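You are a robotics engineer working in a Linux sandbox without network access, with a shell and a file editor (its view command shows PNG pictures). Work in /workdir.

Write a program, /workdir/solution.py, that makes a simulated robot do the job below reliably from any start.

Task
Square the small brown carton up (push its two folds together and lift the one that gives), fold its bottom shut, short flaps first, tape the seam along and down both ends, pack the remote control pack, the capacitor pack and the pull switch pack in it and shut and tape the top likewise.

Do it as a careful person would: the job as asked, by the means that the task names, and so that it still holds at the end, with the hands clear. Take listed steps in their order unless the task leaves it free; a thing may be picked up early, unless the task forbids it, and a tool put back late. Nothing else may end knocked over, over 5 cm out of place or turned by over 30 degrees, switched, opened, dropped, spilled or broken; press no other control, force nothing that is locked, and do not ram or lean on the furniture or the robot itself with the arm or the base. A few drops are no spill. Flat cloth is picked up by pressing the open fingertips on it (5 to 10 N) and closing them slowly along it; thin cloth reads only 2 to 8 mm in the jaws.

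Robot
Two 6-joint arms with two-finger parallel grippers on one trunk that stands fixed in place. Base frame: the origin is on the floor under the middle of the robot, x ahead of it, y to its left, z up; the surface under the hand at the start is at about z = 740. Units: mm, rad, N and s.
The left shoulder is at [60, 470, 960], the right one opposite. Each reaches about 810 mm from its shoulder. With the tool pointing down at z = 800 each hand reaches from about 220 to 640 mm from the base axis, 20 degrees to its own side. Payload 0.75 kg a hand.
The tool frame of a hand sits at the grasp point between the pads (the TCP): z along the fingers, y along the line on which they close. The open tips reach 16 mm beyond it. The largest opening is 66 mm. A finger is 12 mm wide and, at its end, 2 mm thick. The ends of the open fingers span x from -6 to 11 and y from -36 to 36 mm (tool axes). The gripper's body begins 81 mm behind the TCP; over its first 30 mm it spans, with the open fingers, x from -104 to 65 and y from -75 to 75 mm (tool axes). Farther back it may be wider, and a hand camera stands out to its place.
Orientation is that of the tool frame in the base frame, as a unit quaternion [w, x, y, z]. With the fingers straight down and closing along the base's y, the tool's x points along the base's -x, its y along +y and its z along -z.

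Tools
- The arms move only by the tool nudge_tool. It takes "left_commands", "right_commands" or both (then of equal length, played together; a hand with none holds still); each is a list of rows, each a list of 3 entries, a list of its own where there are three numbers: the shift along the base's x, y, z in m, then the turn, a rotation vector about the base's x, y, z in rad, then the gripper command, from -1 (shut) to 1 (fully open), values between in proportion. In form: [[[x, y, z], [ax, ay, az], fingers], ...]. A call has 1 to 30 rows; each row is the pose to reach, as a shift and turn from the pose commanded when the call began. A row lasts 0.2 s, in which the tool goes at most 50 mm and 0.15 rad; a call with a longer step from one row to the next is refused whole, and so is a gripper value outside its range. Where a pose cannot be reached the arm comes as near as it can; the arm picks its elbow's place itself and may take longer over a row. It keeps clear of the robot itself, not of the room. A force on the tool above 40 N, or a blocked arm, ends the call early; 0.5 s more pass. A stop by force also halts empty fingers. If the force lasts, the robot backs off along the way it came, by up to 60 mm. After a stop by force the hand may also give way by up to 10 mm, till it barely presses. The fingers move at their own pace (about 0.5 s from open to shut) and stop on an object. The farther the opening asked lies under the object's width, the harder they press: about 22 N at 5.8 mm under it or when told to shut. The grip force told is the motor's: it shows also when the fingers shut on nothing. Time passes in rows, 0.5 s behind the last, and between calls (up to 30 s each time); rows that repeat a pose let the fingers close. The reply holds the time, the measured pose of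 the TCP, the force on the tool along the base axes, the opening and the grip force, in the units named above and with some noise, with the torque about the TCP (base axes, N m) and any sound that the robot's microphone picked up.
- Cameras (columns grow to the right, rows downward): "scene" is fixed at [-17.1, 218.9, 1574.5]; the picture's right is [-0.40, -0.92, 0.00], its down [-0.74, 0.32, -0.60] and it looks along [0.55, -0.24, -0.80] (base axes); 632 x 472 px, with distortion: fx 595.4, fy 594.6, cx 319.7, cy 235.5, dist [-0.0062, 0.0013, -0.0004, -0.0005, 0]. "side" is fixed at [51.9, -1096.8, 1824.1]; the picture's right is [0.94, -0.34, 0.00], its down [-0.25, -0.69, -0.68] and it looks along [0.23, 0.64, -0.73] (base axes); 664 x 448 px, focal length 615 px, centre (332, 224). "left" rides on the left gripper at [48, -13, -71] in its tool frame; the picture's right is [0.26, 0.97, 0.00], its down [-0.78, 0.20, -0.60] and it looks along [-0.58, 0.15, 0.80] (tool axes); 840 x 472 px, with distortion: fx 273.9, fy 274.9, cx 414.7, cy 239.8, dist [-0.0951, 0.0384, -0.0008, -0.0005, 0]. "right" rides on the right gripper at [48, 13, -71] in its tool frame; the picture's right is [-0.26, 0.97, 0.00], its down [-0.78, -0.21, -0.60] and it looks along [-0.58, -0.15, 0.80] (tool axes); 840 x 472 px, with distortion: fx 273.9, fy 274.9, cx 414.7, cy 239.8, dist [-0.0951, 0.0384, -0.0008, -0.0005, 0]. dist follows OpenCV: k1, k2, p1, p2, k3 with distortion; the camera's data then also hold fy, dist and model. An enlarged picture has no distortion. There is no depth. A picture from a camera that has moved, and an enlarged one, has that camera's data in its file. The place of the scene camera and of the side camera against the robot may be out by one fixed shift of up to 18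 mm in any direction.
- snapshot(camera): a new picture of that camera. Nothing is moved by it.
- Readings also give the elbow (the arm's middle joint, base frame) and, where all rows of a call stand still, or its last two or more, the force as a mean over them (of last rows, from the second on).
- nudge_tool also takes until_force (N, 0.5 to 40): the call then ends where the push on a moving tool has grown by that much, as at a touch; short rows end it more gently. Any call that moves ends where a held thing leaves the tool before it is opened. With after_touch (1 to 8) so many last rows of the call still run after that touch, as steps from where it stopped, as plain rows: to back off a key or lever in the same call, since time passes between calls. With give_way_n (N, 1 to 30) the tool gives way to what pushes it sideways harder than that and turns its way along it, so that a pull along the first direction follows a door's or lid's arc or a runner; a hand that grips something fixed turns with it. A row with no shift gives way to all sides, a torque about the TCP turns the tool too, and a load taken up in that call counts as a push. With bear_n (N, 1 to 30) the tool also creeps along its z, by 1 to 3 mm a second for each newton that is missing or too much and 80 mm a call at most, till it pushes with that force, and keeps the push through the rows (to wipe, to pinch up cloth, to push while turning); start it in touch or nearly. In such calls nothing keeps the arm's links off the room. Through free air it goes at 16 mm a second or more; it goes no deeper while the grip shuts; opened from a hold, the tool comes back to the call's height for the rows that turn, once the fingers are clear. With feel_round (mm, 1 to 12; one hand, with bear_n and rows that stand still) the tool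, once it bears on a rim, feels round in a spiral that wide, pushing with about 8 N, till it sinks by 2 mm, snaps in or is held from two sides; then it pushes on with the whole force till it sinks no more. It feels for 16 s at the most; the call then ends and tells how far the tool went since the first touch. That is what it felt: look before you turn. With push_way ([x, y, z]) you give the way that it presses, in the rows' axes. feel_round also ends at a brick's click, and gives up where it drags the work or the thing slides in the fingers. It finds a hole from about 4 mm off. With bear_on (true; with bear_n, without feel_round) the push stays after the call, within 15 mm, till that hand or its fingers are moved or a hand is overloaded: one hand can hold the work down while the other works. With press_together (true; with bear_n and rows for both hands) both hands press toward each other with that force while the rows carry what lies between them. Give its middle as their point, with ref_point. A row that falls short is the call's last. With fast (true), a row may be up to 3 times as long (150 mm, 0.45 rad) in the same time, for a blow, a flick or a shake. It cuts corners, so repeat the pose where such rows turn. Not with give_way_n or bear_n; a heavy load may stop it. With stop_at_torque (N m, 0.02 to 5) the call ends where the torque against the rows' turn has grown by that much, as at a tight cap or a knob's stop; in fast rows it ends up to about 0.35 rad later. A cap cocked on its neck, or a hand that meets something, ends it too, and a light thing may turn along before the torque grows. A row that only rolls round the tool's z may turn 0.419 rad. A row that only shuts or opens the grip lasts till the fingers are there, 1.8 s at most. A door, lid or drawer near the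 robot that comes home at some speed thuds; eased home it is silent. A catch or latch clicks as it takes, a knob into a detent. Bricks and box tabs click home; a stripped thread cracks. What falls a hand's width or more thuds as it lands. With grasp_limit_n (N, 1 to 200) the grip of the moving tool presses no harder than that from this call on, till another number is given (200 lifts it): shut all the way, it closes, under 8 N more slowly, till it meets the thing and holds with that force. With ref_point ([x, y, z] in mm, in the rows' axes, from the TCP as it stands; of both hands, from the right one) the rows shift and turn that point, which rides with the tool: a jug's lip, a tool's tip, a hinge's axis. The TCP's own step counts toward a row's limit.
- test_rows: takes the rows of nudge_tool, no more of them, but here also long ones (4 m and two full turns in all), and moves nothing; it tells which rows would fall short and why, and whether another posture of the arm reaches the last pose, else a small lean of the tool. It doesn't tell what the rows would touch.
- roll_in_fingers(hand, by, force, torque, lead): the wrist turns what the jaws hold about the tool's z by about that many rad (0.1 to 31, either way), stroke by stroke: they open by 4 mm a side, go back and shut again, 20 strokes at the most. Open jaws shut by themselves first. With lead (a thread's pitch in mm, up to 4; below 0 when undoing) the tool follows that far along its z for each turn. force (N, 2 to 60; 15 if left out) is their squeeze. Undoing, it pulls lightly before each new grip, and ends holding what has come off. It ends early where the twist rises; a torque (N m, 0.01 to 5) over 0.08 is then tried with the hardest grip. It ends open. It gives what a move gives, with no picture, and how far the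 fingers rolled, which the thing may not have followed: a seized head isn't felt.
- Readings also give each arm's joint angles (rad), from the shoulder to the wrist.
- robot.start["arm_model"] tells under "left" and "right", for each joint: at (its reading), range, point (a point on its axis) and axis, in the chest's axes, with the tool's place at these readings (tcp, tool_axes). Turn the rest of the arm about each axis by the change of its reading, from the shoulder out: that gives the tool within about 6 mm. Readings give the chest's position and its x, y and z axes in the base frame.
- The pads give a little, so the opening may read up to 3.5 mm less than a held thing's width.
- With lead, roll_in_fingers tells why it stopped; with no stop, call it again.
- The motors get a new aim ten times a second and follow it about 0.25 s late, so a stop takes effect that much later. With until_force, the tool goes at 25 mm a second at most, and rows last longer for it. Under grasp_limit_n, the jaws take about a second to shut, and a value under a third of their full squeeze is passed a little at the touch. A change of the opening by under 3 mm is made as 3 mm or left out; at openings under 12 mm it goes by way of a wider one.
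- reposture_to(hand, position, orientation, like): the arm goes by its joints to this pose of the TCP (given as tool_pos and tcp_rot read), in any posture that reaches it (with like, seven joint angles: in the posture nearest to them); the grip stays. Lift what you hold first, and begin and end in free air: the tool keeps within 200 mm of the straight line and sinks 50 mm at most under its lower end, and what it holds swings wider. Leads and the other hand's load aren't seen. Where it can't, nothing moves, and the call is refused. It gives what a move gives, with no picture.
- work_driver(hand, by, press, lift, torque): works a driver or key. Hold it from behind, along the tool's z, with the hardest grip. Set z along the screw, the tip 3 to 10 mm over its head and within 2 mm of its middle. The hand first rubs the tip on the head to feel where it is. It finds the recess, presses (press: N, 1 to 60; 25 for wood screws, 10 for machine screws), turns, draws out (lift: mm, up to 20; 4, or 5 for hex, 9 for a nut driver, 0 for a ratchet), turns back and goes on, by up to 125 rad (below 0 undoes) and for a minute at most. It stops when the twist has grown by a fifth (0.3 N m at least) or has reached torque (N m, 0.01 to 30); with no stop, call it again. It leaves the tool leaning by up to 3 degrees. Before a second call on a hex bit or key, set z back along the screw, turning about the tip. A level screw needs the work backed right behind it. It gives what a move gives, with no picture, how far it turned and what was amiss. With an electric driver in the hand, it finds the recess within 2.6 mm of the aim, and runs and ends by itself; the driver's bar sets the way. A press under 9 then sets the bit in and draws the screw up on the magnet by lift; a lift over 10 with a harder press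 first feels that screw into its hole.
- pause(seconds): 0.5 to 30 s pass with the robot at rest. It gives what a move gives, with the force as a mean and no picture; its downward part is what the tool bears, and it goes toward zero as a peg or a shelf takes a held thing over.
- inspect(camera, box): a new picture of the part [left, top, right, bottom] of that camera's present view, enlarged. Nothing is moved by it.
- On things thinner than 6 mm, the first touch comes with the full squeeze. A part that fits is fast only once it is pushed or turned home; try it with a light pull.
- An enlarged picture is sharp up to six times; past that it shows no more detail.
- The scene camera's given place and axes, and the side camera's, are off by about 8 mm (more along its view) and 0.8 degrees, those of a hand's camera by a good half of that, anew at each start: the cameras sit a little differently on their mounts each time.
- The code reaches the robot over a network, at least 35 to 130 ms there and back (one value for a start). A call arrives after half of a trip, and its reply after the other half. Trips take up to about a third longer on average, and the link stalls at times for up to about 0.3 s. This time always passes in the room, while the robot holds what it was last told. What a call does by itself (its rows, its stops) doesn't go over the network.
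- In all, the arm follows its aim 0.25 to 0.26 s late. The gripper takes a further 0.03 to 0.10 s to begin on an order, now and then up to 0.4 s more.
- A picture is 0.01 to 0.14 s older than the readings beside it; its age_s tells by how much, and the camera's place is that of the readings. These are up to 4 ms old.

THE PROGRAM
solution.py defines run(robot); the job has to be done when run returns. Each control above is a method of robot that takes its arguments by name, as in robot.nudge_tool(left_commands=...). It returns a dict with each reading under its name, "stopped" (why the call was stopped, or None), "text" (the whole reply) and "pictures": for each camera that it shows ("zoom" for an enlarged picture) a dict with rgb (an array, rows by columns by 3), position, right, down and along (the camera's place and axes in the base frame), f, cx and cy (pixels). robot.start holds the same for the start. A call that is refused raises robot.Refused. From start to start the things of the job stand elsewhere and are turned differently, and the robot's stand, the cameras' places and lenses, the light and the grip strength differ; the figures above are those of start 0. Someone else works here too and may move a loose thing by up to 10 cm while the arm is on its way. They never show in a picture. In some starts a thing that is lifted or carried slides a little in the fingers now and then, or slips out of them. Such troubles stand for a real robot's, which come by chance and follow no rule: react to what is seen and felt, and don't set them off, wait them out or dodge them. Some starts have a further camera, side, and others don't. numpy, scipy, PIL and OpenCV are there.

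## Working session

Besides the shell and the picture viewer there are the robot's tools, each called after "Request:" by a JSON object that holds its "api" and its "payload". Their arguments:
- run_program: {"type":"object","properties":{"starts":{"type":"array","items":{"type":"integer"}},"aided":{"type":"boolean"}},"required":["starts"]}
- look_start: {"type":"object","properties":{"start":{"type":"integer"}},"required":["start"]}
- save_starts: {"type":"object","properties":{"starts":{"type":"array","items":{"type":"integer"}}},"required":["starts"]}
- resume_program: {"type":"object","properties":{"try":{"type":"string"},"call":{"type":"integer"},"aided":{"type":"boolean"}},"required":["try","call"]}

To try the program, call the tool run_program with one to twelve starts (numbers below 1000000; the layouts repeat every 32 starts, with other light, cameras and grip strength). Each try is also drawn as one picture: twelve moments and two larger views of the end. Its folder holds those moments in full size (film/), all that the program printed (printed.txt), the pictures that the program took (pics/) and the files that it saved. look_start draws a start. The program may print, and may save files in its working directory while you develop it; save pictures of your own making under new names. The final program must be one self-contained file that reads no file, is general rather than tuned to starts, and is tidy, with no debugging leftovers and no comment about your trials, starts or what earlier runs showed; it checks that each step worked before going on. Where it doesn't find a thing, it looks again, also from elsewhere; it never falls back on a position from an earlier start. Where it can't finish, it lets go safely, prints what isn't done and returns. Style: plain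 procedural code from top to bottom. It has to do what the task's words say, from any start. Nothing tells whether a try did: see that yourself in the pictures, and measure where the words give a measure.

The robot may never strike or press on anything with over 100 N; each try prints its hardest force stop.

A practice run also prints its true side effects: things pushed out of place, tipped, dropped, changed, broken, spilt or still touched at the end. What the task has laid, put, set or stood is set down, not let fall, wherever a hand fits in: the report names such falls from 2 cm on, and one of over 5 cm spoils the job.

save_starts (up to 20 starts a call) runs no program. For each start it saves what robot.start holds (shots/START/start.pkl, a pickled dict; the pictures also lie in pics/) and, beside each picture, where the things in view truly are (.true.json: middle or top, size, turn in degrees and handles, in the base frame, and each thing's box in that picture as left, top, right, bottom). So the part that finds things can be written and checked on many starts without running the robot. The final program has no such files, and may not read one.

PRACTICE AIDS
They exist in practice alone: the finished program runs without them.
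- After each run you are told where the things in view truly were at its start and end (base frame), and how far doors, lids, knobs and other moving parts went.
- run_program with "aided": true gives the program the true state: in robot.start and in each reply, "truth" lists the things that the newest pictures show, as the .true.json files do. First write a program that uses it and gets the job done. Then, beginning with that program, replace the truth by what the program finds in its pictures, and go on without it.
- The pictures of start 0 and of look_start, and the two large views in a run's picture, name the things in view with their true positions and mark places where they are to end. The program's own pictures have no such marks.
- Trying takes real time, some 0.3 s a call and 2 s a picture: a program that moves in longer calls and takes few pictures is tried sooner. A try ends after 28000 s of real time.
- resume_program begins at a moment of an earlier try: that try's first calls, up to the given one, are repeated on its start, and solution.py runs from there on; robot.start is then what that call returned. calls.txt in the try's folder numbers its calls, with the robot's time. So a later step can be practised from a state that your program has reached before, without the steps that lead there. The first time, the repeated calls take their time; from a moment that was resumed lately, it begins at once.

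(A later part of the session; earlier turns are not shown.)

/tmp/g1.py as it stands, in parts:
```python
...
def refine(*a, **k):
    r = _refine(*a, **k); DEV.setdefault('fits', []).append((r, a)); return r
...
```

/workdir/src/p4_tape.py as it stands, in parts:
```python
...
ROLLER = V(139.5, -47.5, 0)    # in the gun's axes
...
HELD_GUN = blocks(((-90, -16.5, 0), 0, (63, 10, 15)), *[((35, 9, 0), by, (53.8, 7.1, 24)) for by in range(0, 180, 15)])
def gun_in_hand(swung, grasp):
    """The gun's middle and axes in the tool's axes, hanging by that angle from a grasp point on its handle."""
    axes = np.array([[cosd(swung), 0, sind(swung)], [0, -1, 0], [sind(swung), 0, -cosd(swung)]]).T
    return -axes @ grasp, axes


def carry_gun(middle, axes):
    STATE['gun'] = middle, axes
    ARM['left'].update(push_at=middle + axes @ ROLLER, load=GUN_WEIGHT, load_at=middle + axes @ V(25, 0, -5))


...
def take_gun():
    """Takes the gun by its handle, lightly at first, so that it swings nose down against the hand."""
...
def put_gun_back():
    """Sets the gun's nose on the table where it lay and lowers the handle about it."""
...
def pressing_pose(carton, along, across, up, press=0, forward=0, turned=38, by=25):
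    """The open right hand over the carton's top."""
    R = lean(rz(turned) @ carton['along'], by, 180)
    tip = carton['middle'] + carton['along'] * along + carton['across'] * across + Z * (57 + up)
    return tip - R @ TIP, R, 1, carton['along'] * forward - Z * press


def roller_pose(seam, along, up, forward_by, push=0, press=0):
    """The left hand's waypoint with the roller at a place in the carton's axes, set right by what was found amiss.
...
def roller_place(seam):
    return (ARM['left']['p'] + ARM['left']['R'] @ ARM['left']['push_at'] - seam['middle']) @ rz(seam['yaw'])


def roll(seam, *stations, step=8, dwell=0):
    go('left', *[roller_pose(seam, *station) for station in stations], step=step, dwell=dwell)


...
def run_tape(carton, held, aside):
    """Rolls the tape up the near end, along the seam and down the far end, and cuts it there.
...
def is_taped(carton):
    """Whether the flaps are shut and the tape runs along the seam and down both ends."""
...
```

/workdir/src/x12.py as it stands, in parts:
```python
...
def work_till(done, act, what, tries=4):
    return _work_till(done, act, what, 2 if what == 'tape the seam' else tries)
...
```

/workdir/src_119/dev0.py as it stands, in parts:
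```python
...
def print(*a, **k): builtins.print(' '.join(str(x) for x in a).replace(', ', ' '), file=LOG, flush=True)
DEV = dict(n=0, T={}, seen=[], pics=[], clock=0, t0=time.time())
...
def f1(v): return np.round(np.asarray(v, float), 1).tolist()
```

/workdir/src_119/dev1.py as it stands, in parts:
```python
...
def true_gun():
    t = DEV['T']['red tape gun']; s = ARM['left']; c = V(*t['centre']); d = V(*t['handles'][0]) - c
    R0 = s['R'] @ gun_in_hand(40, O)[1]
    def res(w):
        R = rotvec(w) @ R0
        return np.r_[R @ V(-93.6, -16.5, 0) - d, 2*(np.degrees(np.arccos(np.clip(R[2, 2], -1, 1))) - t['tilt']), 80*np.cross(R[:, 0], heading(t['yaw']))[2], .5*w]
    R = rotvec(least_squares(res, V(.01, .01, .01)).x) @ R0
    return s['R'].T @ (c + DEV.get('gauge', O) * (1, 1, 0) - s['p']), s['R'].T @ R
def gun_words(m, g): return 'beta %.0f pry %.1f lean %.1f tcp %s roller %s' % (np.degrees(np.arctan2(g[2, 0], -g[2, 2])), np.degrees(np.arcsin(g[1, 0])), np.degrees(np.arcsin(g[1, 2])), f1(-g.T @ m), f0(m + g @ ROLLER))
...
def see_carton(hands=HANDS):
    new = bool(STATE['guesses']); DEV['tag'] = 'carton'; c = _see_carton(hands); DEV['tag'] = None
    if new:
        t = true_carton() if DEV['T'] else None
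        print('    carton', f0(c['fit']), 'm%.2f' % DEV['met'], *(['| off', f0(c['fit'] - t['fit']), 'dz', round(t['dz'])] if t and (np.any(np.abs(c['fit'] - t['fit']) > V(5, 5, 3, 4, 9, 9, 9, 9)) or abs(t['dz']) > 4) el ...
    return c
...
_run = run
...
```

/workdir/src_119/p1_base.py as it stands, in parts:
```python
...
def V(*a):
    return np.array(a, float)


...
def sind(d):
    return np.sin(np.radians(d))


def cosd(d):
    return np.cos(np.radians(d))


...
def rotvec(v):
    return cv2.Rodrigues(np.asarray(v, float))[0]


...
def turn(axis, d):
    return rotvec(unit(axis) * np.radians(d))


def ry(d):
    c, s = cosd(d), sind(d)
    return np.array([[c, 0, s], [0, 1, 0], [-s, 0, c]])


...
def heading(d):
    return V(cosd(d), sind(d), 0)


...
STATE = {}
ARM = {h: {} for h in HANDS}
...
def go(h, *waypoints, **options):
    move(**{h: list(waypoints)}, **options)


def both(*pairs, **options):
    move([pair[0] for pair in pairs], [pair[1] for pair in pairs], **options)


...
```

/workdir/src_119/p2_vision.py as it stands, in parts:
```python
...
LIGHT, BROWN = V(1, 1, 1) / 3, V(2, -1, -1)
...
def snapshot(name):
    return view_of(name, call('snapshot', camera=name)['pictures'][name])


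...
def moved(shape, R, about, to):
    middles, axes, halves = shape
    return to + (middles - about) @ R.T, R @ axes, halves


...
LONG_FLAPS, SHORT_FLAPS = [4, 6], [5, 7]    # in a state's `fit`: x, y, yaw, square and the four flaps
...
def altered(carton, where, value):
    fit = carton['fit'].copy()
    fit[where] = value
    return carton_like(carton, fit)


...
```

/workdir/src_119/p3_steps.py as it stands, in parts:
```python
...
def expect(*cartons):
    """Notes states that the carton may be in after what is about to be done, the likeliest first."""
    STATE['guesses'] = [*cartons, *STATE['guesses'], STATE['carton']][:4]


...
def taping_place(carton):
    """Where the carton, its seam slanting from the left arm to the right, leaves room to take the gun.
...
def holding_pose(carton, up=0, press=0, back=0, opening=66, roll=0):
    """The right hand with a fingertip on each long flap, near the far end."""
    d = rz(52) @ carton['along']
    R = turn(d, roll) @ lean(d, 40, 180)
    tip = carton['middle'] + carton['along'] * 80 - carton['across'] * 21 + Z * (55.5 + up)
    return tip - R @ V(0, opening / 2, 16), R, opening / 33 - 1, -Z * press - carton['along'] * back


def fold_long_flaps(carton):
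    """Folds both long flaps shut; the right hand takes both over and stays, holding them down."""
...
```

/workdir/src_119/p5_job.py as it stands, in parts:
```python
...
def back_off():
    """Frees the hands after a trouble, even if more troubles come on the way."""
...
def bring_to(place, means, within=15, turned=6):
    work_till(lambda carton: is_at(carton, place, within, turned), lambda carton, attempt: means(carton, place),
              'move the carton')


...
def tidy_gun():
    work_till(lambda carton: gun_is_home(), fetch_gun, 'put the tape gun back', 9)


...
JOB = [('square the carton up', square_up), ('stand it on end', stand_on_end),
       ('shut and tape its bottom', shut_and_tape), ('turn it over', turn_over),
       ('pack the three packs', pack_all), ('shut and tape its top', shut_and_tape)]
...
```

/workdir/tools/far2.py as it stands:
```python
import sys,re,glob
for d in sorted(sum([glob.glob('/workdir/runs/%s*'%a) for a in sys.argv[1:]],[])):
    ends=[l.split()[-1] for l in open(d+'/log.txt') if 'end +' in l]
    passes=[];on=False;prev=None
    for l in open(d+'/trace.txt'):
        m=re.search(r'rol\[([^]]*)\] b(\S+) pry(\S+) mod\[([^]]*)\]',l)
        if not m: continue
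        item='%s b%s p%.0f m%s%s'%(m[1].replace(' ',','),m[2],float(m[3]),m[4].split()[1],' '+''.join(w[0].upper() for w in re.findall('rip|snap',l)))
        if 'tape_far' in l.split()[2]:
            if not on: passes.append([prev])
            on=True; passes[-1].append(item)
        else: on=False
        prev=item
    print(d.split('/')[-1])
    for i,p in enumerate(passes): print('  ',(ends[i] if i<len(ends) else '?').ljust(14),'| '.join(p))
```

```bash
cd /workdir; cat > src/x14.py <<'EOF'
_gun_grasp = gun_grasp
def gun_grasp(place, up=0):
    p, R = _gun_grasp(place, up); v = DEV.get('v', {})
    return p + Z * v.get('dz', 0) + heading(place[2]) * v.get('dx', 0), R
def hanging(x):
    middle, axes = gun_in_hand(x[0], V(x[1], -17, x[2]))
    askew = rotvec(axes @ np.radians([x[3], 0, x[4]]))
    return askew @ middle, askew @ axes
def fit_held(guesses, spread):
    def model(x, view):
        middle, axes = hanging(x)
        return moved(HELD_GUN, arm['R'] @ axes, O, arm['p'] + arm['R'] @ middle)
    arm, view = ARM['left'], dict(snapshot('left'), hidden=False)
    return max((refine([view], model, g, spread, BROWN, (24, 12, 6, 3), held_gun_outline, .4) for g in guesses), key=lambda r: r[1])[:2]
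def _see_gun():
    v = DEV['v']; d = V(.4 * v.get('dz', 0), v.get('dx', 0), v.get('dz', 0), 0, 0)
    x, met = fit_held([V(*g, 0) + d for g in ((48, -52, -13, -1), (48, -40, -10, -1), (48, -62, -15, -1), (48, -50, -12, -8))], V(.8, 6, 4, 1.5, .3))
    STATE['hang'] = x; carry_gun(*hanging(x)); print('      fit', f1(x), round(met, 2), gun_words(*true_gun()))
def gun_pose(roller, way, forward_by, cant=0):
    middle, axes = STATE['gun']
    nose, axle = -Z * cosd(forward_by) - way * sind(forward_by), np.cross(Z, way)
    gun = turn(way, cant) @ np.column_stack([nose, np.cross(axle, nose), axle]) @ ry(DEV.get('twist', 0))
    R = gun @ axes.T
    return roller - gun @ ROLLER - R @ middle, R
def tape_far_end(seam):
    def against(up, forward_by, push, press=0, step=4):
        seam['amiss'][0] = roller_place(seam)[0] - 125
        both((roller_pose(seam, 125, up, forward_by, -push, press), pressing_pose(seam, -80, -20, 0, 20, .8 * push)),
             step=step, dwell=1)
    level, v = 81, DEV['v']
    if v.get('late'):
        roll(seam, (100, 66, 40, 2, 6), dwell=1)
        roll(seam, (96, 66, 45, 0, 3), (96, 64, level, 0, 3), dwell=1)
    else:
        roll(seam, (84, 66, 50, 2, 6), (92, 64, level, 2, 5), dwell=1)
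    top = roller_place(seam)[2]
    for along in range(104, 141, 6):
        roll(seam, (along, top, level, 0, 4.5 if along < 108 and not v.get('late') else 3), step=4, dwell=1)
        if roller_place(seam)[2] < top - 6:
            break
    clear = roller_place(seam)[0] + 5
    roll(seam, (clear, 48, level, 0, 2), step=4, dwell=1)
    DEV['tag'] = 'gun2'
    x, met = fit_held([STATE['hang'] - V(by, 0, 0, 0, 0) for by in (0, 4, 8)], V(4, 1, 1, 1.5, 1.5)); DEV['tag'] = None
    print('      refit', f1(x), round(met, 2), gun_words(*true_gun()) if 'red tape gun' in DEV['seen'] else '')
    if v.get('loop') and met > .4: carry_gun(*hanging(np.r_[min(x[0], STATE['hang'][0]), STATE['hang'][1:]]))
    seam['cant'], DEV['twist'] = 12, v.get('twist', 0)
    roll(seam, (clear, 48, 85, 0, 2), dwell=1)
    for up, push in ((45, 3), (36, 4.5), (24, 5), (12, 5)):
        against(up, 85, push, 1.5)
        seam['amiss'][1] -= .4
    STATE['heard'], seam['cant'] = '', 0
    for forward_by in (55, 44, 38, 32, 26):
        if 'snap' not in STATE['heard']:
            against(16, forward_by, 5, step=8)
    DEV['twist'] = 0
def main(robot):
    def tests():
        place = taping_place(see_carton())
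        bring_to(place, drag, 10, 3.5)
        work_till(lambda carton: carton['fit'][SHORT_FLAPS].min() > 77, fold_short_flaps, 'fold the short flaps')
        for v in (dict(dz=5, dx=3, late=1, loop=1, twist=2), dict(dz=5, dx=3), dict(loop=1, twist=3), dict(dz=9, dx=3), dict(late=1, twist=3)):
            DEV['v'] = v; print('TEST', v)
            try:
                if 'gun_home' in STATE:
                    tidy_gun(); carton = see_carton(); go('right', holding_pose(carton, 60), by_joints=True) if 0 else None
                carton = see_carton()
                fold_long_flaps(carton)
                shut = see_carton(['left'])
                expect(altered(shut, slice(4, 8), 90), altered(shut, LONG_FLAPS, 50))
                take_gun()
                run_tape(shut, carton, 0)
                put_gun_back()
                if v.get('late') and v.get('dz'): is_taped(see_carton())
            except RuntimeError as e: print('trouble', e); expect(); back_off()
    del JOB[2:]
    JOB.append(('tests', tests))
    _run(robot)
EOF
tools/b.sh src/dev1.py src/x14.py; grep -n "tag" src/dev0.py | head; cat tools/b.sh
```

```text
ok
20:        DEV['pics'].append(dict(n=DEV['n'], cam=k['camera'], meta={a: b for a, b in pic.items() if a != 'rgb'}, arms=copy.deepcopy(ARM), T=dict(DEV['T']), seen=DEV['seen'], tag=DEV.get('tag'), step=DEV.get('step'), gauge=DEV.get('gauge'), state=copy.deepcopy({a: b for a, b in STATE.items() if a not in ('robot', 'views', 'troubles')})))
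#!/bin/bash
# b.sh files... : dev build = src/p*.py + dev0 + files
cd /workdir; cat src/p[0-9]_*.py src/dev0.py "$@" > solution.py; python3 -m py_compile solution.py && echo ok
```

Request:
{"api": "run_program", "payload": {"starts": [172,42,74], "aided": true}}

```text
start 172: the program ran to its end; ended at 1011 s after 507 calls; force stops 0; side effects: none; picture: runs/123_start172/film.png
truly, at the start (base frame, mm): small brown carton middle [414.0, 132.0, 742.0], turned -106.0 degrees; remote control pack middle [558.0, -71.0, 755.0], turned -90.0 degrees; small brown carton inside top [372.0, 144.0, 818.0], turned -106.0 degrees; capacitor pack middle [596.0, -249.0, 759.0], turned -61.0 degrees; pull switch pack middle [483.0, -245.0, 757.0], turned -115.0 degrees; small brown carton back wall middle [373.0, -12.0, 751.0], turned to 178.0 degrees (shut 90.0, open 0.0); small brown carton back bottom flap middle [287.0, 12.0, 751.0], turned to 0.0 degrees (shut 90.0, open 0.0); small brown carton back top flap middle [458.0, -37.0, 751.0], turned to 0.0 degrees (shut 90.0, open 0.0); small brown carton left bottom flap middle [343.0, 189.0, 748.0], turned to 0.0 degrees (shut 90.0, open 0.0); small brown carton front bottom flap middle [329.0, 156.0, 742.0], turned to 0.0 degrees (shut 90.0, open 0.0); small brown carton left wall middle [424.0, 165.0, 748.0], turned to 2.0 degrees (shut 90.0, open 0.0); small brown carton left top flap middle [506.0, 142.0, 748.0], turned to 0.0 degrees (shut 90.0, open 0.0); small brown carton front top flap middle [500.0, 107.0, 742.0], turned to 0.0 degrees (shut 90.0, open 0.0); red tape gun middle [419.0, 377.0, 769.0], turned 11.0 degrees
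truly, at the end (base frame, mm): small brown carton middle [281.0, 85.0, 866.0], turned -140.0 degrees; remote control pack middle [558.0, -71.0, 755.0], turned -90.0 degrees; small brown carton inside top [330.0, 26.0, 911.0], turned -140.0 degrees; capacitor pack middle [596.0, -249.0, 759.0], turned -61.0 degrees; pull switch pack middle [483.0, -245.0, 757.0], turned -115.0 degrees; small brown carton left bottom flap middle [387.0, 73.0, 913.0], turned to 90.0 degrees (shut 90.0, open 0.0); red tape gun middle [419.0, 377.0, 769.0], turned 11.0 degrees; small brown carton front bottom flap middle [305.0, 56.0, 917.0], turned to 90.3 degrees (shut 90.0, open 0.0); small brown carton left wall middle [416.0, 98.0, 866.0], turned to 90.3 degrees (shut 90.0, open 0.0); small brown carton right bottom flap middle [273.0, -21.0, 913.0], turned to 90.0 degrees (shut 90.0, open 0.0); small brown carton right wall middle [244.0, -45.0, 866.0], turned to 90.3 degrees (shut 90.0, open 0.0); small brown carton back wall middle [379.0, -33.0, 866.0], turned to 89.7 degrees (shut 90.0, open 0.0); small brown carton back bottom flap middle [355.0, -3.0, 917.0], turned to 90.3 degrees (shut 90.0, open 0.0); small brown carton left top flap middle [416.0, 98.0, 782.0], turned to -0.0 degrees (shut 90.0, open 0.0); small brown carton front top flap middle [281.0, 84.0, 778.0], turned to 1.5 degrees (shut 90.0, open 0.0); small brown carton right top flap middle [244.0, -45.0, 782.0], turned to 0.0 degrees (shut 90.0, open 0.0)
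truly, parts that move: small brown carton back wall turns from 90 (shut) to 0 (open) degrees: 178 at the start, 45 to 178 on the way, 89.7 at the end; small brown carton back bottom flap turns from 90 (shut) to 0 (open) degrees: 0 at the start, 0 to 90.4 on the way, 90.3 at the end; small brown carton back top flap turns from 90 (shut) to 0 (open) degrees: 0 at the start, -0.9 to 3.6 on the way, -0.9 at the end; small brown carton left bottom flap turns from 90 (shut) to 0 (open) degrees: 0 at the start, -1.2 to 140.2 on the way, 90 at the end; small brown carton front bottom flap turns from 90 (shut) to 0 (open) degrees: 0 at the start, 0 to 90.4 on the way, 90.3 at the end; small brown carton left wall turns from 90 (shut) to 0 (open) degrees: 2 at the start, 2 to 135 on the way, 90.3 at the end; small brown carton left top flap turns from 90 (shut) to 0 (open) degrees: 0 at the start, 0 to 0 on the way, -0 at the end; small brown carton front top flap turns from 90 (shut) to 0 (open) degrees: 0 at the start, -2.9 to 1.5 on the way, 1.5 at the end

start 42: the program ran to its end; ended at 1007 s after 528 calls; force stops 0; side effects: none; picture: runs/123_start42/film.png
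truly, at the start (base frame, mm): small brown carton middle [329.0, 128.0, 742.0], turned -81.0 degrees; remote control pack middle [557.0, 46.0, 755.0], turned -95.0 degrees; small brown carton inside top [285.0, 120.0, 818.0], turned -81.0 degrees; capacitor pack middle [559.0, -139.0, 759.0], turned -79.0 degrees; pull switch pack middle [468.0, -195.0, 757.0], turned -74.0 degrees; small brown carton back wall middle [352.0, -20.0, 751.0], turned to 178.0 degrees (shut 90.0, open 0.0); small brown carton back bottom flap middle [265.0, -35.0, 751.0], turned to 0.0 degrees (shut 90.0, open 0.0); small brown carton back top flap middle [440.0, -6.0, 751.0], turned to 0.0 degrees (shut 90.0, open 0.0); small brown carton left wall middle [323.0, 162.0, 748.0], turned to 2.0 degrees (shut 90.0, open 0.0); small brown carton left top flap middle [407.0, 176.0, 748.0], turned to 0.0 degrees (shut 90.0, open 0.0); small brown carton front top flap middle [416.0, 142.0, 742.0], turned to 0.0 degrees (shut 90.0, open 0.0); small brown carton left bottom flap middle [239.0, 149.0, 748.0], turned to 0.0 degrees (shut 90.0, open 0.0); red tape gun middle [403.0, 417.0, 769.0], turned 19.0 degrees; small brown carton front bottom flap middle [241.0, 113.0, 742.0], turned to 0.0 degrees (shut 90.0, open 0.0)
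truly, at the end (base frame, mm): small brown carton middle [284.0, 84.0, 866.0], turned -141.0 degrees; remote control pack middle [557.0, 46.0, 755.0], turned -95.0 degrees; small brown carton inside top [333.0, 25.0, 911.0], turned -141.0 degrees; capacitor pack middle [559.0, -139.0, 759.0], turned -79.0 degrees; pull switch pack middle [468.0, -195.0, 757.0], turned -74.0 degrees; small brown carton left bottom flap middle [389.0, 71.0, 913.0], turned to 90.0 degrees (shut 90.0, open 0.0); small brown carton front bottom flap middle [309.0, 54.0, 917.0], turned to 90.3 degrees (shut 90.0, open 0.0); small brown carton left wall middle [419.0, 95.0, 866.0], turned to 89.2 degrees (shut 90.0, open 0.0); red tape gun middle [400.0, 415.0, 769.0], turned 19.0 degrees; small brown carton right bottom flap middle [276.0, -23.0, 913.0], turned to 90.0 degrees (shut 90.0, open 0.0); small brown carton right wall middle [246.0, -47.0, 866.0], turned to 89.2 degrees (shut 90.0, open 0.0); small brown carton back wall middle [381.0, -36.0, 866.0], turned to 90.8 degrees (shut 90.0, open 0.0); small brown carton back bottom flap middle [356.0, -7.0, 917.0], turned to 90.3 degrees (shut 90.0, open 0.0); small brown carton left top flap middle [419.0, 95.0, 782.0], turned to 0.0 degrees (shut 90.0, open 0.0); small brown carton front top flap middle [285.0, 83.0, 778.0], turned to 1.2 degrees (shut 90.0, open 0.0); small brown carton right top flap middle [246.0, -47.0, 782.0], turned to -0.0 degrees (shut 90.0, open 0.0)
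truly, parts that move: small brown carton back wall turns from 90 (shut) to 0 (open) degrees: 178 at the start, 45 to 178 on the way, 90.8 at the end; small brown carton back bottom flap turns from 90 (shut) to 0 (open) degrees: 0 at the start, -0.5 to 90.4 on the way, 90.3 at the end; small brown carton back top flap turns from 90 (shut) to 0 (open) degrees: 0 at the start, -1.3 to 3.9 on the way, -0.5 at the end; small brown carton left wall turns from 90 (shut) to 0 (open) degrees: 2 at the start, 2 to 135 on the way, 89.2 at the end; small brown carton left top flap turns from 90 (shut) to 0 (open) degrees: 0 at the start, 0 to 0 on the way, 0 at the end; small brown carton front top flap turns from 90 (shut) to 0 (open) degrees: 0 at the start, -3 to 2.1 on the way, 1.2 at the end; small brown carton left bottom flap turns from 90 (shut) to 0 (open) degrees: 0 at the start, -6.2 to 141.2 on the way, 90 at the end; small brown carton front bottom flap turns from 90 (shut) to 0 (open) degrees: 0 at the start, -0.8 to 90.4 on the way, 90.3 at the end

start 74: the program ran to its end; ended at 982 s after 511 calls; force stops 0; side effects: none; picture: runs/123_start74/film.png
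truly, at the start (base frame, mm): small brown carton middle [329.0, 128.0, 742.0], turned -81.0 degrees; remote control pack middle [557.0, 46.0, 755.0], turned -95.0 degrees; small brown carton inside top [284.0, 121.0, 818.0], turned -81.0 degrees; capacitor pack middle [559.0, -139.0, 759.0], turned -79.0 degrees; pull switch pack middle [468.0, -195.0, 757.0], turned -74.0 degrees; small brown carton right wall middle [358.0, -55.0, 744.0], turned to 2.0 degrees (shut 90.0, open 0.0); small brown carton back wall middle [352.0, -20.0, 751.0], turned to 178.0 degrees (shut 90.0, open 0.0); small brown carton right bottom flap middle [274.0, -68.0, 744.0], turned to -0.0 degrees (shut 90.0, open 0.0); small brown carton back bottom flap middle [265.0, -34.0, 751.0], turned to 0.0 degrees (shut 90.0, open 0.0); small brown carton right top flap middle [442.0, -42.0, 744.0], turned to -0.0 degrees (shut 90.0, open 0.0); small brown carton back top flap middle [440.0, -6.0, 751.0], turned to 0.0 degrees (shut 90.0, open 0.0); small brown carton left wall middle [323.0, 162.0, 748.0], turned to 2.0 degrees (shut 90.0, open 0.0); small brown carton left bottom flap middle [239.0, 149.0, 748.0], turned to 0.0 degrees (shut 90.0, open 0.0); small brown carton left top flap middle [407.0, 176.0, 748.0], turned to 0.0 degrees (shut 90.0, open 0.0); small brown carton front bottom flap middle [241.0, 114.0, 742.0], turned to 0.0 degrees (shut 90.0, open 0.0); small brown carton front top flap middle [416.0, 142.0, 742.0], turned to 0.0 degrees (shut 90.0, open 0.0)
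truly, at the end (base frame, mm): small brown carton middle [280.0, 84.0, 866.0], turned -141.0 degrees; remote control pack middle [557.0, 46.0, 755.0], turned -95.0 degrees; small brown carton inside top [329.0, 25.0, 911.0], turned -141.0 degrees; capacitor pack middle [559.0, -139.0, 759.0], turned -79.0 degrees; pull switch pack middle [468.0, -195.0, 757.0], turned -74.0 degrees; small brown carton left bottom flap middle [386.0, 71.0, 913.0], turned to 90.0 degrees (shut 90.0, open 0.0); small brown carton left wall middle [416.0, 95.0, 866.0], turned to 89.9 degrees (shut 90.0, open 0.0); small brown carton front bottom flap middle [305.0, 54.0, 917.0], turned to 90.3 degrees (shut 90.0, open 0.0); red tape gun middle [403.0, 419.0, 769.0], turned 19.0 degrees; small brown carton right bottom flap middle [272.0, -22.0, 913.0], turned to 90.0 degrees (shut 90.0, open 0.0); small brown carton right wall middle [243.0, -47.0, 866.0], turned to 89.9 degrees (shut 90.0, open 0.0); small brown carton back wall middle [378.0, -35.0, 866.0], turned to 90.1 degrees (shut 90.0, open 0.0); small brown carton back bottom flap middle [354.0, -5.0, 917.0], turned to 90.3 degrees (shut 90.0, open 0.0); small brown carton left top flap middle [416.0, 95.0, 782.0], turned to 0.0 degrees (shut 90.0, open 0.0); small brown carton front top flap middle [281.0, 83.0, 778.0], turned to 1.5 degrees (shut 90.0, open 0.0); small brown carton right top flap middle [243.0, -46.0, 782.0], turned to -0.0 degrees (shut 90.0, open 0.0)
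truly, parts that move: small brown carton right wall turns from 90 (shut) to 0 (open) degrees: 2 at the start, 2 to 135 on the way, 89.9 at the end; small brown carton back wall turns from 90 (shut) to 0 (open) degrees: 178 at the start, 45 to 178 on the way, 90.1 at the end; small brown carton right bottom flap turns from 90 (shut) to 0 (open) degrees: -0 at the start, -1.5 to 140.7 on the way, 90 at the end; small brown carton back bottom flap turns from 90 (shut) to 0 (open) degrees: 0 at the start, 0 to 90.3 on the way, 90.3 at the end; small brown carton right top flap turns from 90 (shut) to 0 (open) degrees: -0 at the start, -0 to -0 on the way, -0 at the end; small brown carton back top flap turns from 90 (shut) to 0 (open) degrees: 0 at the start, -1.1 to 6 on the way, -0.8 at the end; small brown carton left wall turns from 90 (shut) to 0 (open) degrees: 2 at the start, 2 to 135 on the way, 89.9 at the end; small brown carton left bottom flap turns from 90 (shut) to 0 (open) degrees: 0 at the start, -0.3 to 140.7 on the way, 90 at the end
```

```bash
cd /workdir; python tools/far2.py 123 | sed 's/ m-\?[0-9]*//g'; for r in runs/123_*; do echo $r; grep -E "TEST|fit |seam|end [+-]|While|Stopped|trouble" $r/log.txt | tr '\n' ';' | sed 's/  */ /g; s/TEST/\nTEST/g; s/roller \[[^]]*\]//g'; echo; done
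```

```text
123_start172
   ###########... 85,6,68 b48 p-1 | 124,6,58 b48 p-1 R| 118,10,63 b46 p-0 | 118,12,62 b46 p-0 | 121,12,62 b46 p-1 | 125,13,58 b46 p-1 | 132,13,42 b46 p-0 | 132,10,41 b46 p-0 | 127,10,44 b46 p-1 R| 126,7,33 b46 p-1 R| 127,7,18 b47 p0 | 127,8,9 b46 p-0 R| 125,5,7 b47 p5 | 125,4,6 b47 p6 S
   ?              79,5,68 b49 p-2 | 96,8,70 b49 p-4 R| 99,6,70 b49 p-4 | 107,6,68 b49 p-4 | 123,7,60 b49 p-2 | 128,6,47 b49 p-0 | 133,5,40 b49 p-1 | 134,5,38 b49 p-0 | 126,5,40 b49 p-1 R| 127,7,27 b49 p-0 R| 127,4,17 b49 p0 | 128,5,6 b49 p1 R| 123,2,5 b50 p4 | 125,2,3 b50 p6 S
   ?              76,6,68 b45 p-2 | 96,10,69 b44 p-5 R| 99,10,70 b44 p-5 | 106,7,70 b44 p-5 | 119,8,64 b44 p-4 | 127,9,48 b43 p-1 | 134,9,37 b43 p-1 | 132,5,34 b43 p-1 | 127,6,33 b43 p0 R| 127,6,26 b43 p0 | 127,4,14 b43 p1 R| 127,4,2 b43 p1 | 126,15,0 b38 p6 | 131,16,1 b37 p8 S
   ?              73,-9,69 b52 p-3 | 94,-9,72 b53 p-5 R| 99,-8,70 b53 p-5 | 106,-11,70 b53 p-4 | 120,-10,64 b53 p-3 | 127,-9,49 b52 p-0 R| 133,-9,38 b52 p-0 | 134,-10,36 b52 p-0 | 127,-7,37 b52 p-0 | 127,-9,20 b52 p0 R| 127,-10,15 b52 p-0 R| 127,-12,4 b52 p0 | 125,-14,4 b53 p3 | 127,-15,2 b52 p5 S
   ?              74,4,68 b46 p-4 | 99,7,68 b45 p-4 R| 93,9,70 b45 p-4 R| 99,10,70 b44 p-5 | 106,10,70 b44 p-4 | 120,9,63 b44 p-4 | 128,10,47 b43 p-0 | 135,7,33 b44 p0 | 132,11,32 b43 p-0 | 127,12,32 b43 p0 | 128,13,18 b43 p2 | 127,16,10 b42 p2 | 128,22,-6 b39 p4 | 127,30,-1 b34 p6 | 131,29,1 b34 p8 S
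123_start42
   ############.. 80,-3,68 b49 p-2 | 101,-5,68 b49 p-2 R| 94,-3,70 b49 p-3 R| 101,-4,70 b49 p-3 | 107,-5,70 b49 p-3 | 122,-3,62 b48 p-2 | 126,-6,55 b49 p-1 | 135,-5,41 b49 p-1 | 133,-6,42 b49 p-1 | 127,-3,41 b48 p-0 | 127,-4,24 b48 p-0 R| 126,-3,19 b48 p-0 | 126,-3,7 b48 p-0 R| 124,-5,3 b48 p4 | 124,-4,3 b48 p5 S
   ?              78,-4,67 b49 p-1 | 93,-3,70 b49 p-3 | 97,-4,69 b49 p-3 R| 105,-7,70 b49 p-3 | 116,-6,66 b49 p-2 | 123,-4,59 b48 p-1 | 128,-4,54 b48 p-1 | 133,-5,46 b48 p-1 | 133,-5,45 b49 p-0 | 127,-5,45 b48 p-1 | 127,-7,28 b49 p0 R| 127,-7,20 b49 p0 | 127,-6,8 b49 p0 R| 124,-11,4 b50 p5 | 124,-9,5 b49 p5 S
   ?              79,1,68 b44 p-2 | 95,3,69 b44 p-4 | 98,2,71 b44 p-4 | 105,0,71 b44 p-4 | 119,0,63 b44 p-3 | 126,-2,56 b44 p-1 | 129,0,51 b43 p-1 | 136,0,43 b43 p-1 | 133,-22,34 b43 p-1 | 128,-20,34 b43 p0 | 128,-21,26 b42 p0 | 128,-21,19 b42 p-0 | 127,-19,4 b42 p1 | 126,-10,-2 b38 p6 | 130,-11,1 b37 p8 S
   ?              74,-4,68 b51 p-2 | 93,-6,68 b51 p-4 | 95,-7,69 b51 p-4 R| 104,-7,68 b51 p-4 | 110,-7,69 b51 p-4 | 123,-6,61 b51 p-2 | 127,-8,50 b51 p-1 | 135,-9,41 b51 p-1 | 134,-7,44 b51 p-1 | 127,-8,41 b51 p-0 R| 127,-11,23 b52 p0 R| 127,-10,16 b52 p1 R| 127,-11,5 b52 p0 | 123,-11,1 b52 p5 | 123,-10,1 b52 p5 S
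   ?              77,-5,68 b46 p-2 | 99,-6,68 b47 p-3 R| 93,-4,70 b46 p-3 R| 99,-6,69 b47 p-3 | 106,-6,69 b46 p-3 | 119,-5,62 b46 p-2 | 124,-6,58 b46 p-1 | 128,-9,54 b47 p-1 | 136,-7,43 b46 p-1 | 134,-8,34 b47 p-0 | 126,-8,41 b46 p-1 R| 127,-7,25 b46 p-0 R| 126,-6,21 b46 p-1 | 126,-6,7 b46 p-0 R| 126,-2,2 b44 p4 | 127,-1,1 b44 p7 S
123_start74
   ...#########.. 70,-9,69 b53 p-3 | 96,-9,70 b53 p-3 RR| 90,-7,71 b53 p-2 R| 97,-7,70 b53 p-2 | 104,-5,70 b52 p-2 | 110,-6,70 b52 p-2 | 122,-9,63 b53 p-1 | 127,-7,53 b53 p0 | 134,-8,39 b53 p0 | 134,-11,31 b53 p0 | 129,-12,31 b53 p1 SR| 128,-13,20 b53 p1 | 128,-14,11 b53 p1 R| 128,-14,-1 b53 p1 | 126,-16,2 b54 p4 | 125,-18,3 b53 p6 S
   ?              81,2,68 b45 p-1 | 99,6,69 b44 p-4 R| 101,6,69 b44 p-4 | 109,6,69 b44 p-4 | 128,10,47 b42 p0 | 135,9,37 b42 p0 | 133,-5,29 b42 p0 | 127,-6,36 b42 p0 | 127,-4,22 b41 p2 R| 126,-3,11 b41 p2 R| 127,-2,1 b40 p1 | 126,2,0 b38 p6 | 126,2,2 b37 p7 S
   ?              78,-2,68 b50 p-1 | 96,-2,69 b50 p-3 R| 99,-3,68 b50 p-3 | 106,-5,69 b50 p-3 | 122,-3,61 b49 p-1 | 126,-2,50 b49 p-0 | 133,-4,38 b49 p0 | 134,-4,39 b49 p0 | 127,-3,39 b49 p0 | 126,-4,25 b49 p0 R| 127,-5,15 b49 p1 R| 127,-5,1 b49 p2 | 124,-10,2 b51 p5 | 125,-11,2 b51 p6 S
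   ?              81,-2,67 b47 p-0 | 102,-2,69 b47 p-2 R| 94,-3,69 b48 p-1 R| 102,-3,71 b47 p-2 | 108,-3,69 b47 p-1 | 122,-3,61 b47 p-0 R| 126,-3,53 b47 p0 | 133,-3,37 b47 p-0 | 132,0,30 b46 p0 | 127,0,33 b46 p0 R| 127,-2,20 b47 p1 | 127,-2,15 b46 p1 R| 127,-3,2 b46 p1 | 124,0,1 b45 p5 | 124,-3,2 b46 p6 S
runs/123_start172

TEST {'dz': 5 'dx': 3 'late': 1 'loop': 1 'twist': 2}; fit [50.3 -54.3 -7.0 -1.7 0.5] 0.65 beta 50 pry -0.2 lean -1.4 tcp [-51.5 -17.7 -10.1] ; fit [49.9 -54.8 -7.0 -1.4 0.1] 0.57 beta 49 pry -0.7 lean -1.8 tcp [-48.1 -13.6 -9.6] ; refit [49.2 -55.1 -7.9 -1.2 -0.4] 0.61 beta 46 pry -0.1 lean 0.1 tcp [-49.6 -14.1 -9.5] ; seam 11; end + ###########...; end - .......####...;
TEST {'dz': 5 'dx': 3}; fit [50.3 -54.9 -6.7 -1.4 0.2] 0.62 beta 51 pry -0.3 lean 2.8 tcp [-52.8 -18.6 -8.8] ; fit [50.3 -54.9 -7.6 -1.4 0.0] 0.61 beta 50 pry -0.9 lean -0.1 tcp [-49.2 -13.7 -8.3] ; refit [48.6 -55.3 -8.0 -1.8 0.7] 0.62 beta 49 pry -0.6 lean -0.0 tcp [-50.7 -14.0 -9.2] ;
TEST {'loop': 1 'twist': 3}; fit [48.1 -53.0 -10.9 -2.2 0.1] 0.63 beta 47 pry -0.4 lean -6.4 tcp [-51.7 -16.5 -13.6] ; fit [48.0 -49.7 -16.0 -5.6 0.2] 0.61 beta 48 pry -1.2 lean 0.8 tcp [-48.3 -14.2 -12.9] ; refit [46.6 -51.4 -16.1 -5.0 -0.3] 0.56 beta 43 pry -0.6 lean -0.2 tcp [-50.1 -13.8 -13.4] ;
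TEST {'dz': 9 'dx': 3}; fit [51.6 -55.7 -1.2 -1.4 0.6] 0.64 beta 52 pry 0.0 lean 3.2 tcp [-52.9 -18.5 -4.4] ; fit [51.7 -50.9 -8.5 -6.9 0.3] 0.57 beta 52 pry -0.9 lean -2.5 tcp [-48.9 -13.6 -5.3] ; refit [49.1 -52.1 -9.0 -7.6 0.9] 0.58 beta 52 pry -0.4 lean 0.4 tcp [-51.7 -14.1 -4.5] ;
TEST {'late': 1 'twist': 3}; fit [48.0 -54.8 -12.6 -2.1 0.0] 0.69 beta 47 pry -0.3 lean -3.1 tcp [-53.3 -17.7 -14.2] ; fit [48.0 -52.1 -16.7 -4.9 0.2] 0.64 beta 47 pry -1.1 lean -1.1 tcp [-49.2 -13.8 -14.2] ; refit [45.3 -53.4 -17.4 -4.2 -0.4] 0.68 beta 44 pry 0.3 lean 0.0 tcp [-51.2 -13.9 -14.6] ;
runs/123_start42

TEST {'dz': 5 'dx': 3 'late': 1 'loop': 1 'twist': 2}; fit [50.5 -50.8 -7.6 0.0 -0.4] 0.55 beta 50 pry -0.7 lean -2.8 tcp [-49.7 -13.7 -8.1] ; fit [50.2 -51.0 -8.7 -1.4 0.5] 0.59 beta 50 pry -0.8 lean 1.6 tcp [-48.9 -14.9 -6.3] ; refit [50.2 -52.4 -10.5 0.2 -0.8] 0.53 beta 49 pry -0.7 lean -0.3 tcp [-51.6 -15.2 -4.6] ; seam 11; end + ############..; end - ############..;
TEST {'dz': 5 'dx': 3}; fit [50.8 -53.0 -9.7 1.5 0.4] 0.53 beta 51 pry -0.7 lean 1.0 tcp [-53.9 -14.9 -8.0] ; fit [50.0 -53.0 -9.4 -0.8 0.1] 0.67 beta 50 pry -0.8 lean -0.3 tcp [-51.3 -15.1 -6.5] ; refit [45.6 -53.8 -9.9 -1.0 -0.0] 0.64 beta 48 pry -0.7 lean -0.9 tcp [-55.6 -15.1 -4.1] ;
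TEST {'loop': 1 'twist': 3}; fit [48.3 -50.2 -12.7 1.1 0.3] 0.63 beta 48 pry -0.6 lean -0.6 tcp [-50.8 -14.4 -11.5] ; fit [47.9 -49.3 -14.6 -6.6 -0.3] 0.59 beta 48 pry -1.2 lean -1.4 tcp [-49.0 -14.6 -9.9] ; refit [41.2 -50.2 -14.9 -5.3 -1.3] 0.41 beta 43 pry -1.1 lean -0.8 tcp [-52.3 -15.1 -7.7] ;
TEST {'dz': 9 'dx': 3}; fit [51.3 -54.2 -3.9 0.6 -0.2] 0.54 beta 50 pry -0.4 lean 0.4 tcp [-53.0 -14.2 -3.7] ; fit [51.9 -53.0 -5.8 -0.6 0.1] 0.53 beta 52 pry -0.8 lean -0.6 tcp [-51.6 -14.2 -3.3] ; refit [47.5 -53.0 -6.4 -1.0 -0.0] 0.59 beta 51 pry -0.7 lean -0.5 tcp [-55.2 -15.3 0.0] ;
TEST {'late': 1 'twist': 3}; fit [48.6 -47.8 -13.4 1.1 0.3] 0.5 beta 49 pry -0.6 lean 1.6 tcp [-47.8 -15.3 -11.1] ; fit [47.9 -47.8 -12.7 -0.9 0.1] 0.72 beta 48 pry -0.5 lean -0.5 tcp [-46.6 -15.3 -9.6] ; refit [43.9 -49.7 -13.1 0.2 0.1] 0.67 beta 46 pry -1.1 lean -0.6 tcp [-50.9 -15.7 -7.8] ;
runs/123_start74

TEST {'dz': 5 'dx': 3 'late': 1 'loop': 1 'twist': 2}; fit [50.1 -51.2 -8.8 -0.6 0.4] 0.62 beta 51 pry 0.7 lean 0.8 tcp [-50.8 -15.6 -7.2] ; fit [50.9 -57.5 -6.1 -1.9 0.1] 0.65 beta 54 pry -0.2 lean 1.1 tcp [-57.2 -15.3 -2.0] ; refit [49.5 -58.3 -6.6 -1.4 -1.2] 0.59 beta 53 pry 0.4 lean 0.8 tcp [-62.6 -15.6 -0.7] ; seam 11; end + ...#########..; end - ############..;
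TEST {'dz': 5 'dx': 3}; fit [50.0 -50.6 -9.5 -0.1 0.2] 0.62 beta 50 pry 0.7 lean 1.9 tcp [-50.1 -15.7 -7.9] ;trouble an arm was stopped: stopped in row 19 (left hand): the held thing left the tool; the commanded pose is now the measured one;
TEST {'loop': 1 'twist': 3}; fit [48.0 -54.1 -12.4 -0.7 0.5] 0.64 beta 49 pry 0.6 lean 3.9 tcp [-52.6 -16.4 -10.9] ; fit [48.0 -54.0 -13.9 -2.4 0.4] 0.61 beta 48 pry -0.4 lean 1.8 tcp [-51.7 -15.3 -11.1] ; refit [42.8 -54.0 -14.3 -2.8 -0.5] 0.51 beta 42 pry 0.1 lean 0.4 tcp [-54.7 -15.7 -9.0] ;
TEST {'dz': 9 'dx': 3}; fit [50.9 -52.1 -4.5 -0.8 0.3] 0.68 beta 50 pry 0.7 lean 3.5 tcp [-51.1 -15.7 -2.9] ; fit [51.0 -52.4 -5.9 -2.2 0.3] 0.68 beta 49 pry 0.3 lean 3.1 tcp [-50.5 -15.4 -2.6] ; refit [48.7 -53.4 -5.9 0.0 -0.3] 0.7 beta 49 pry 0.2 lean 1.2 tcp [-54.2 -15.5 -1.4] ;
TEST {'late': 1 'twist': 3}; fit [49.0 -52.7 -10.0 -0.1 0.1] 0.63 beta 50 pry 0.4 lean -0.8 tcp [-52.8 -15.2 -8.1] ; fit [48.6 -54.5 -11.1 -2.3 0.2] 0.67 beta 50 pry 0.3 lean -0.5 tcp [-52.5 -15.3 -7.9] ; refit [49.5 -55.9 -11.4 -2.8 0.0] 0.63 beta 47 pry -0.0 lean 0.6 tcp [-55.1 -15.6 -5.9] ;
```

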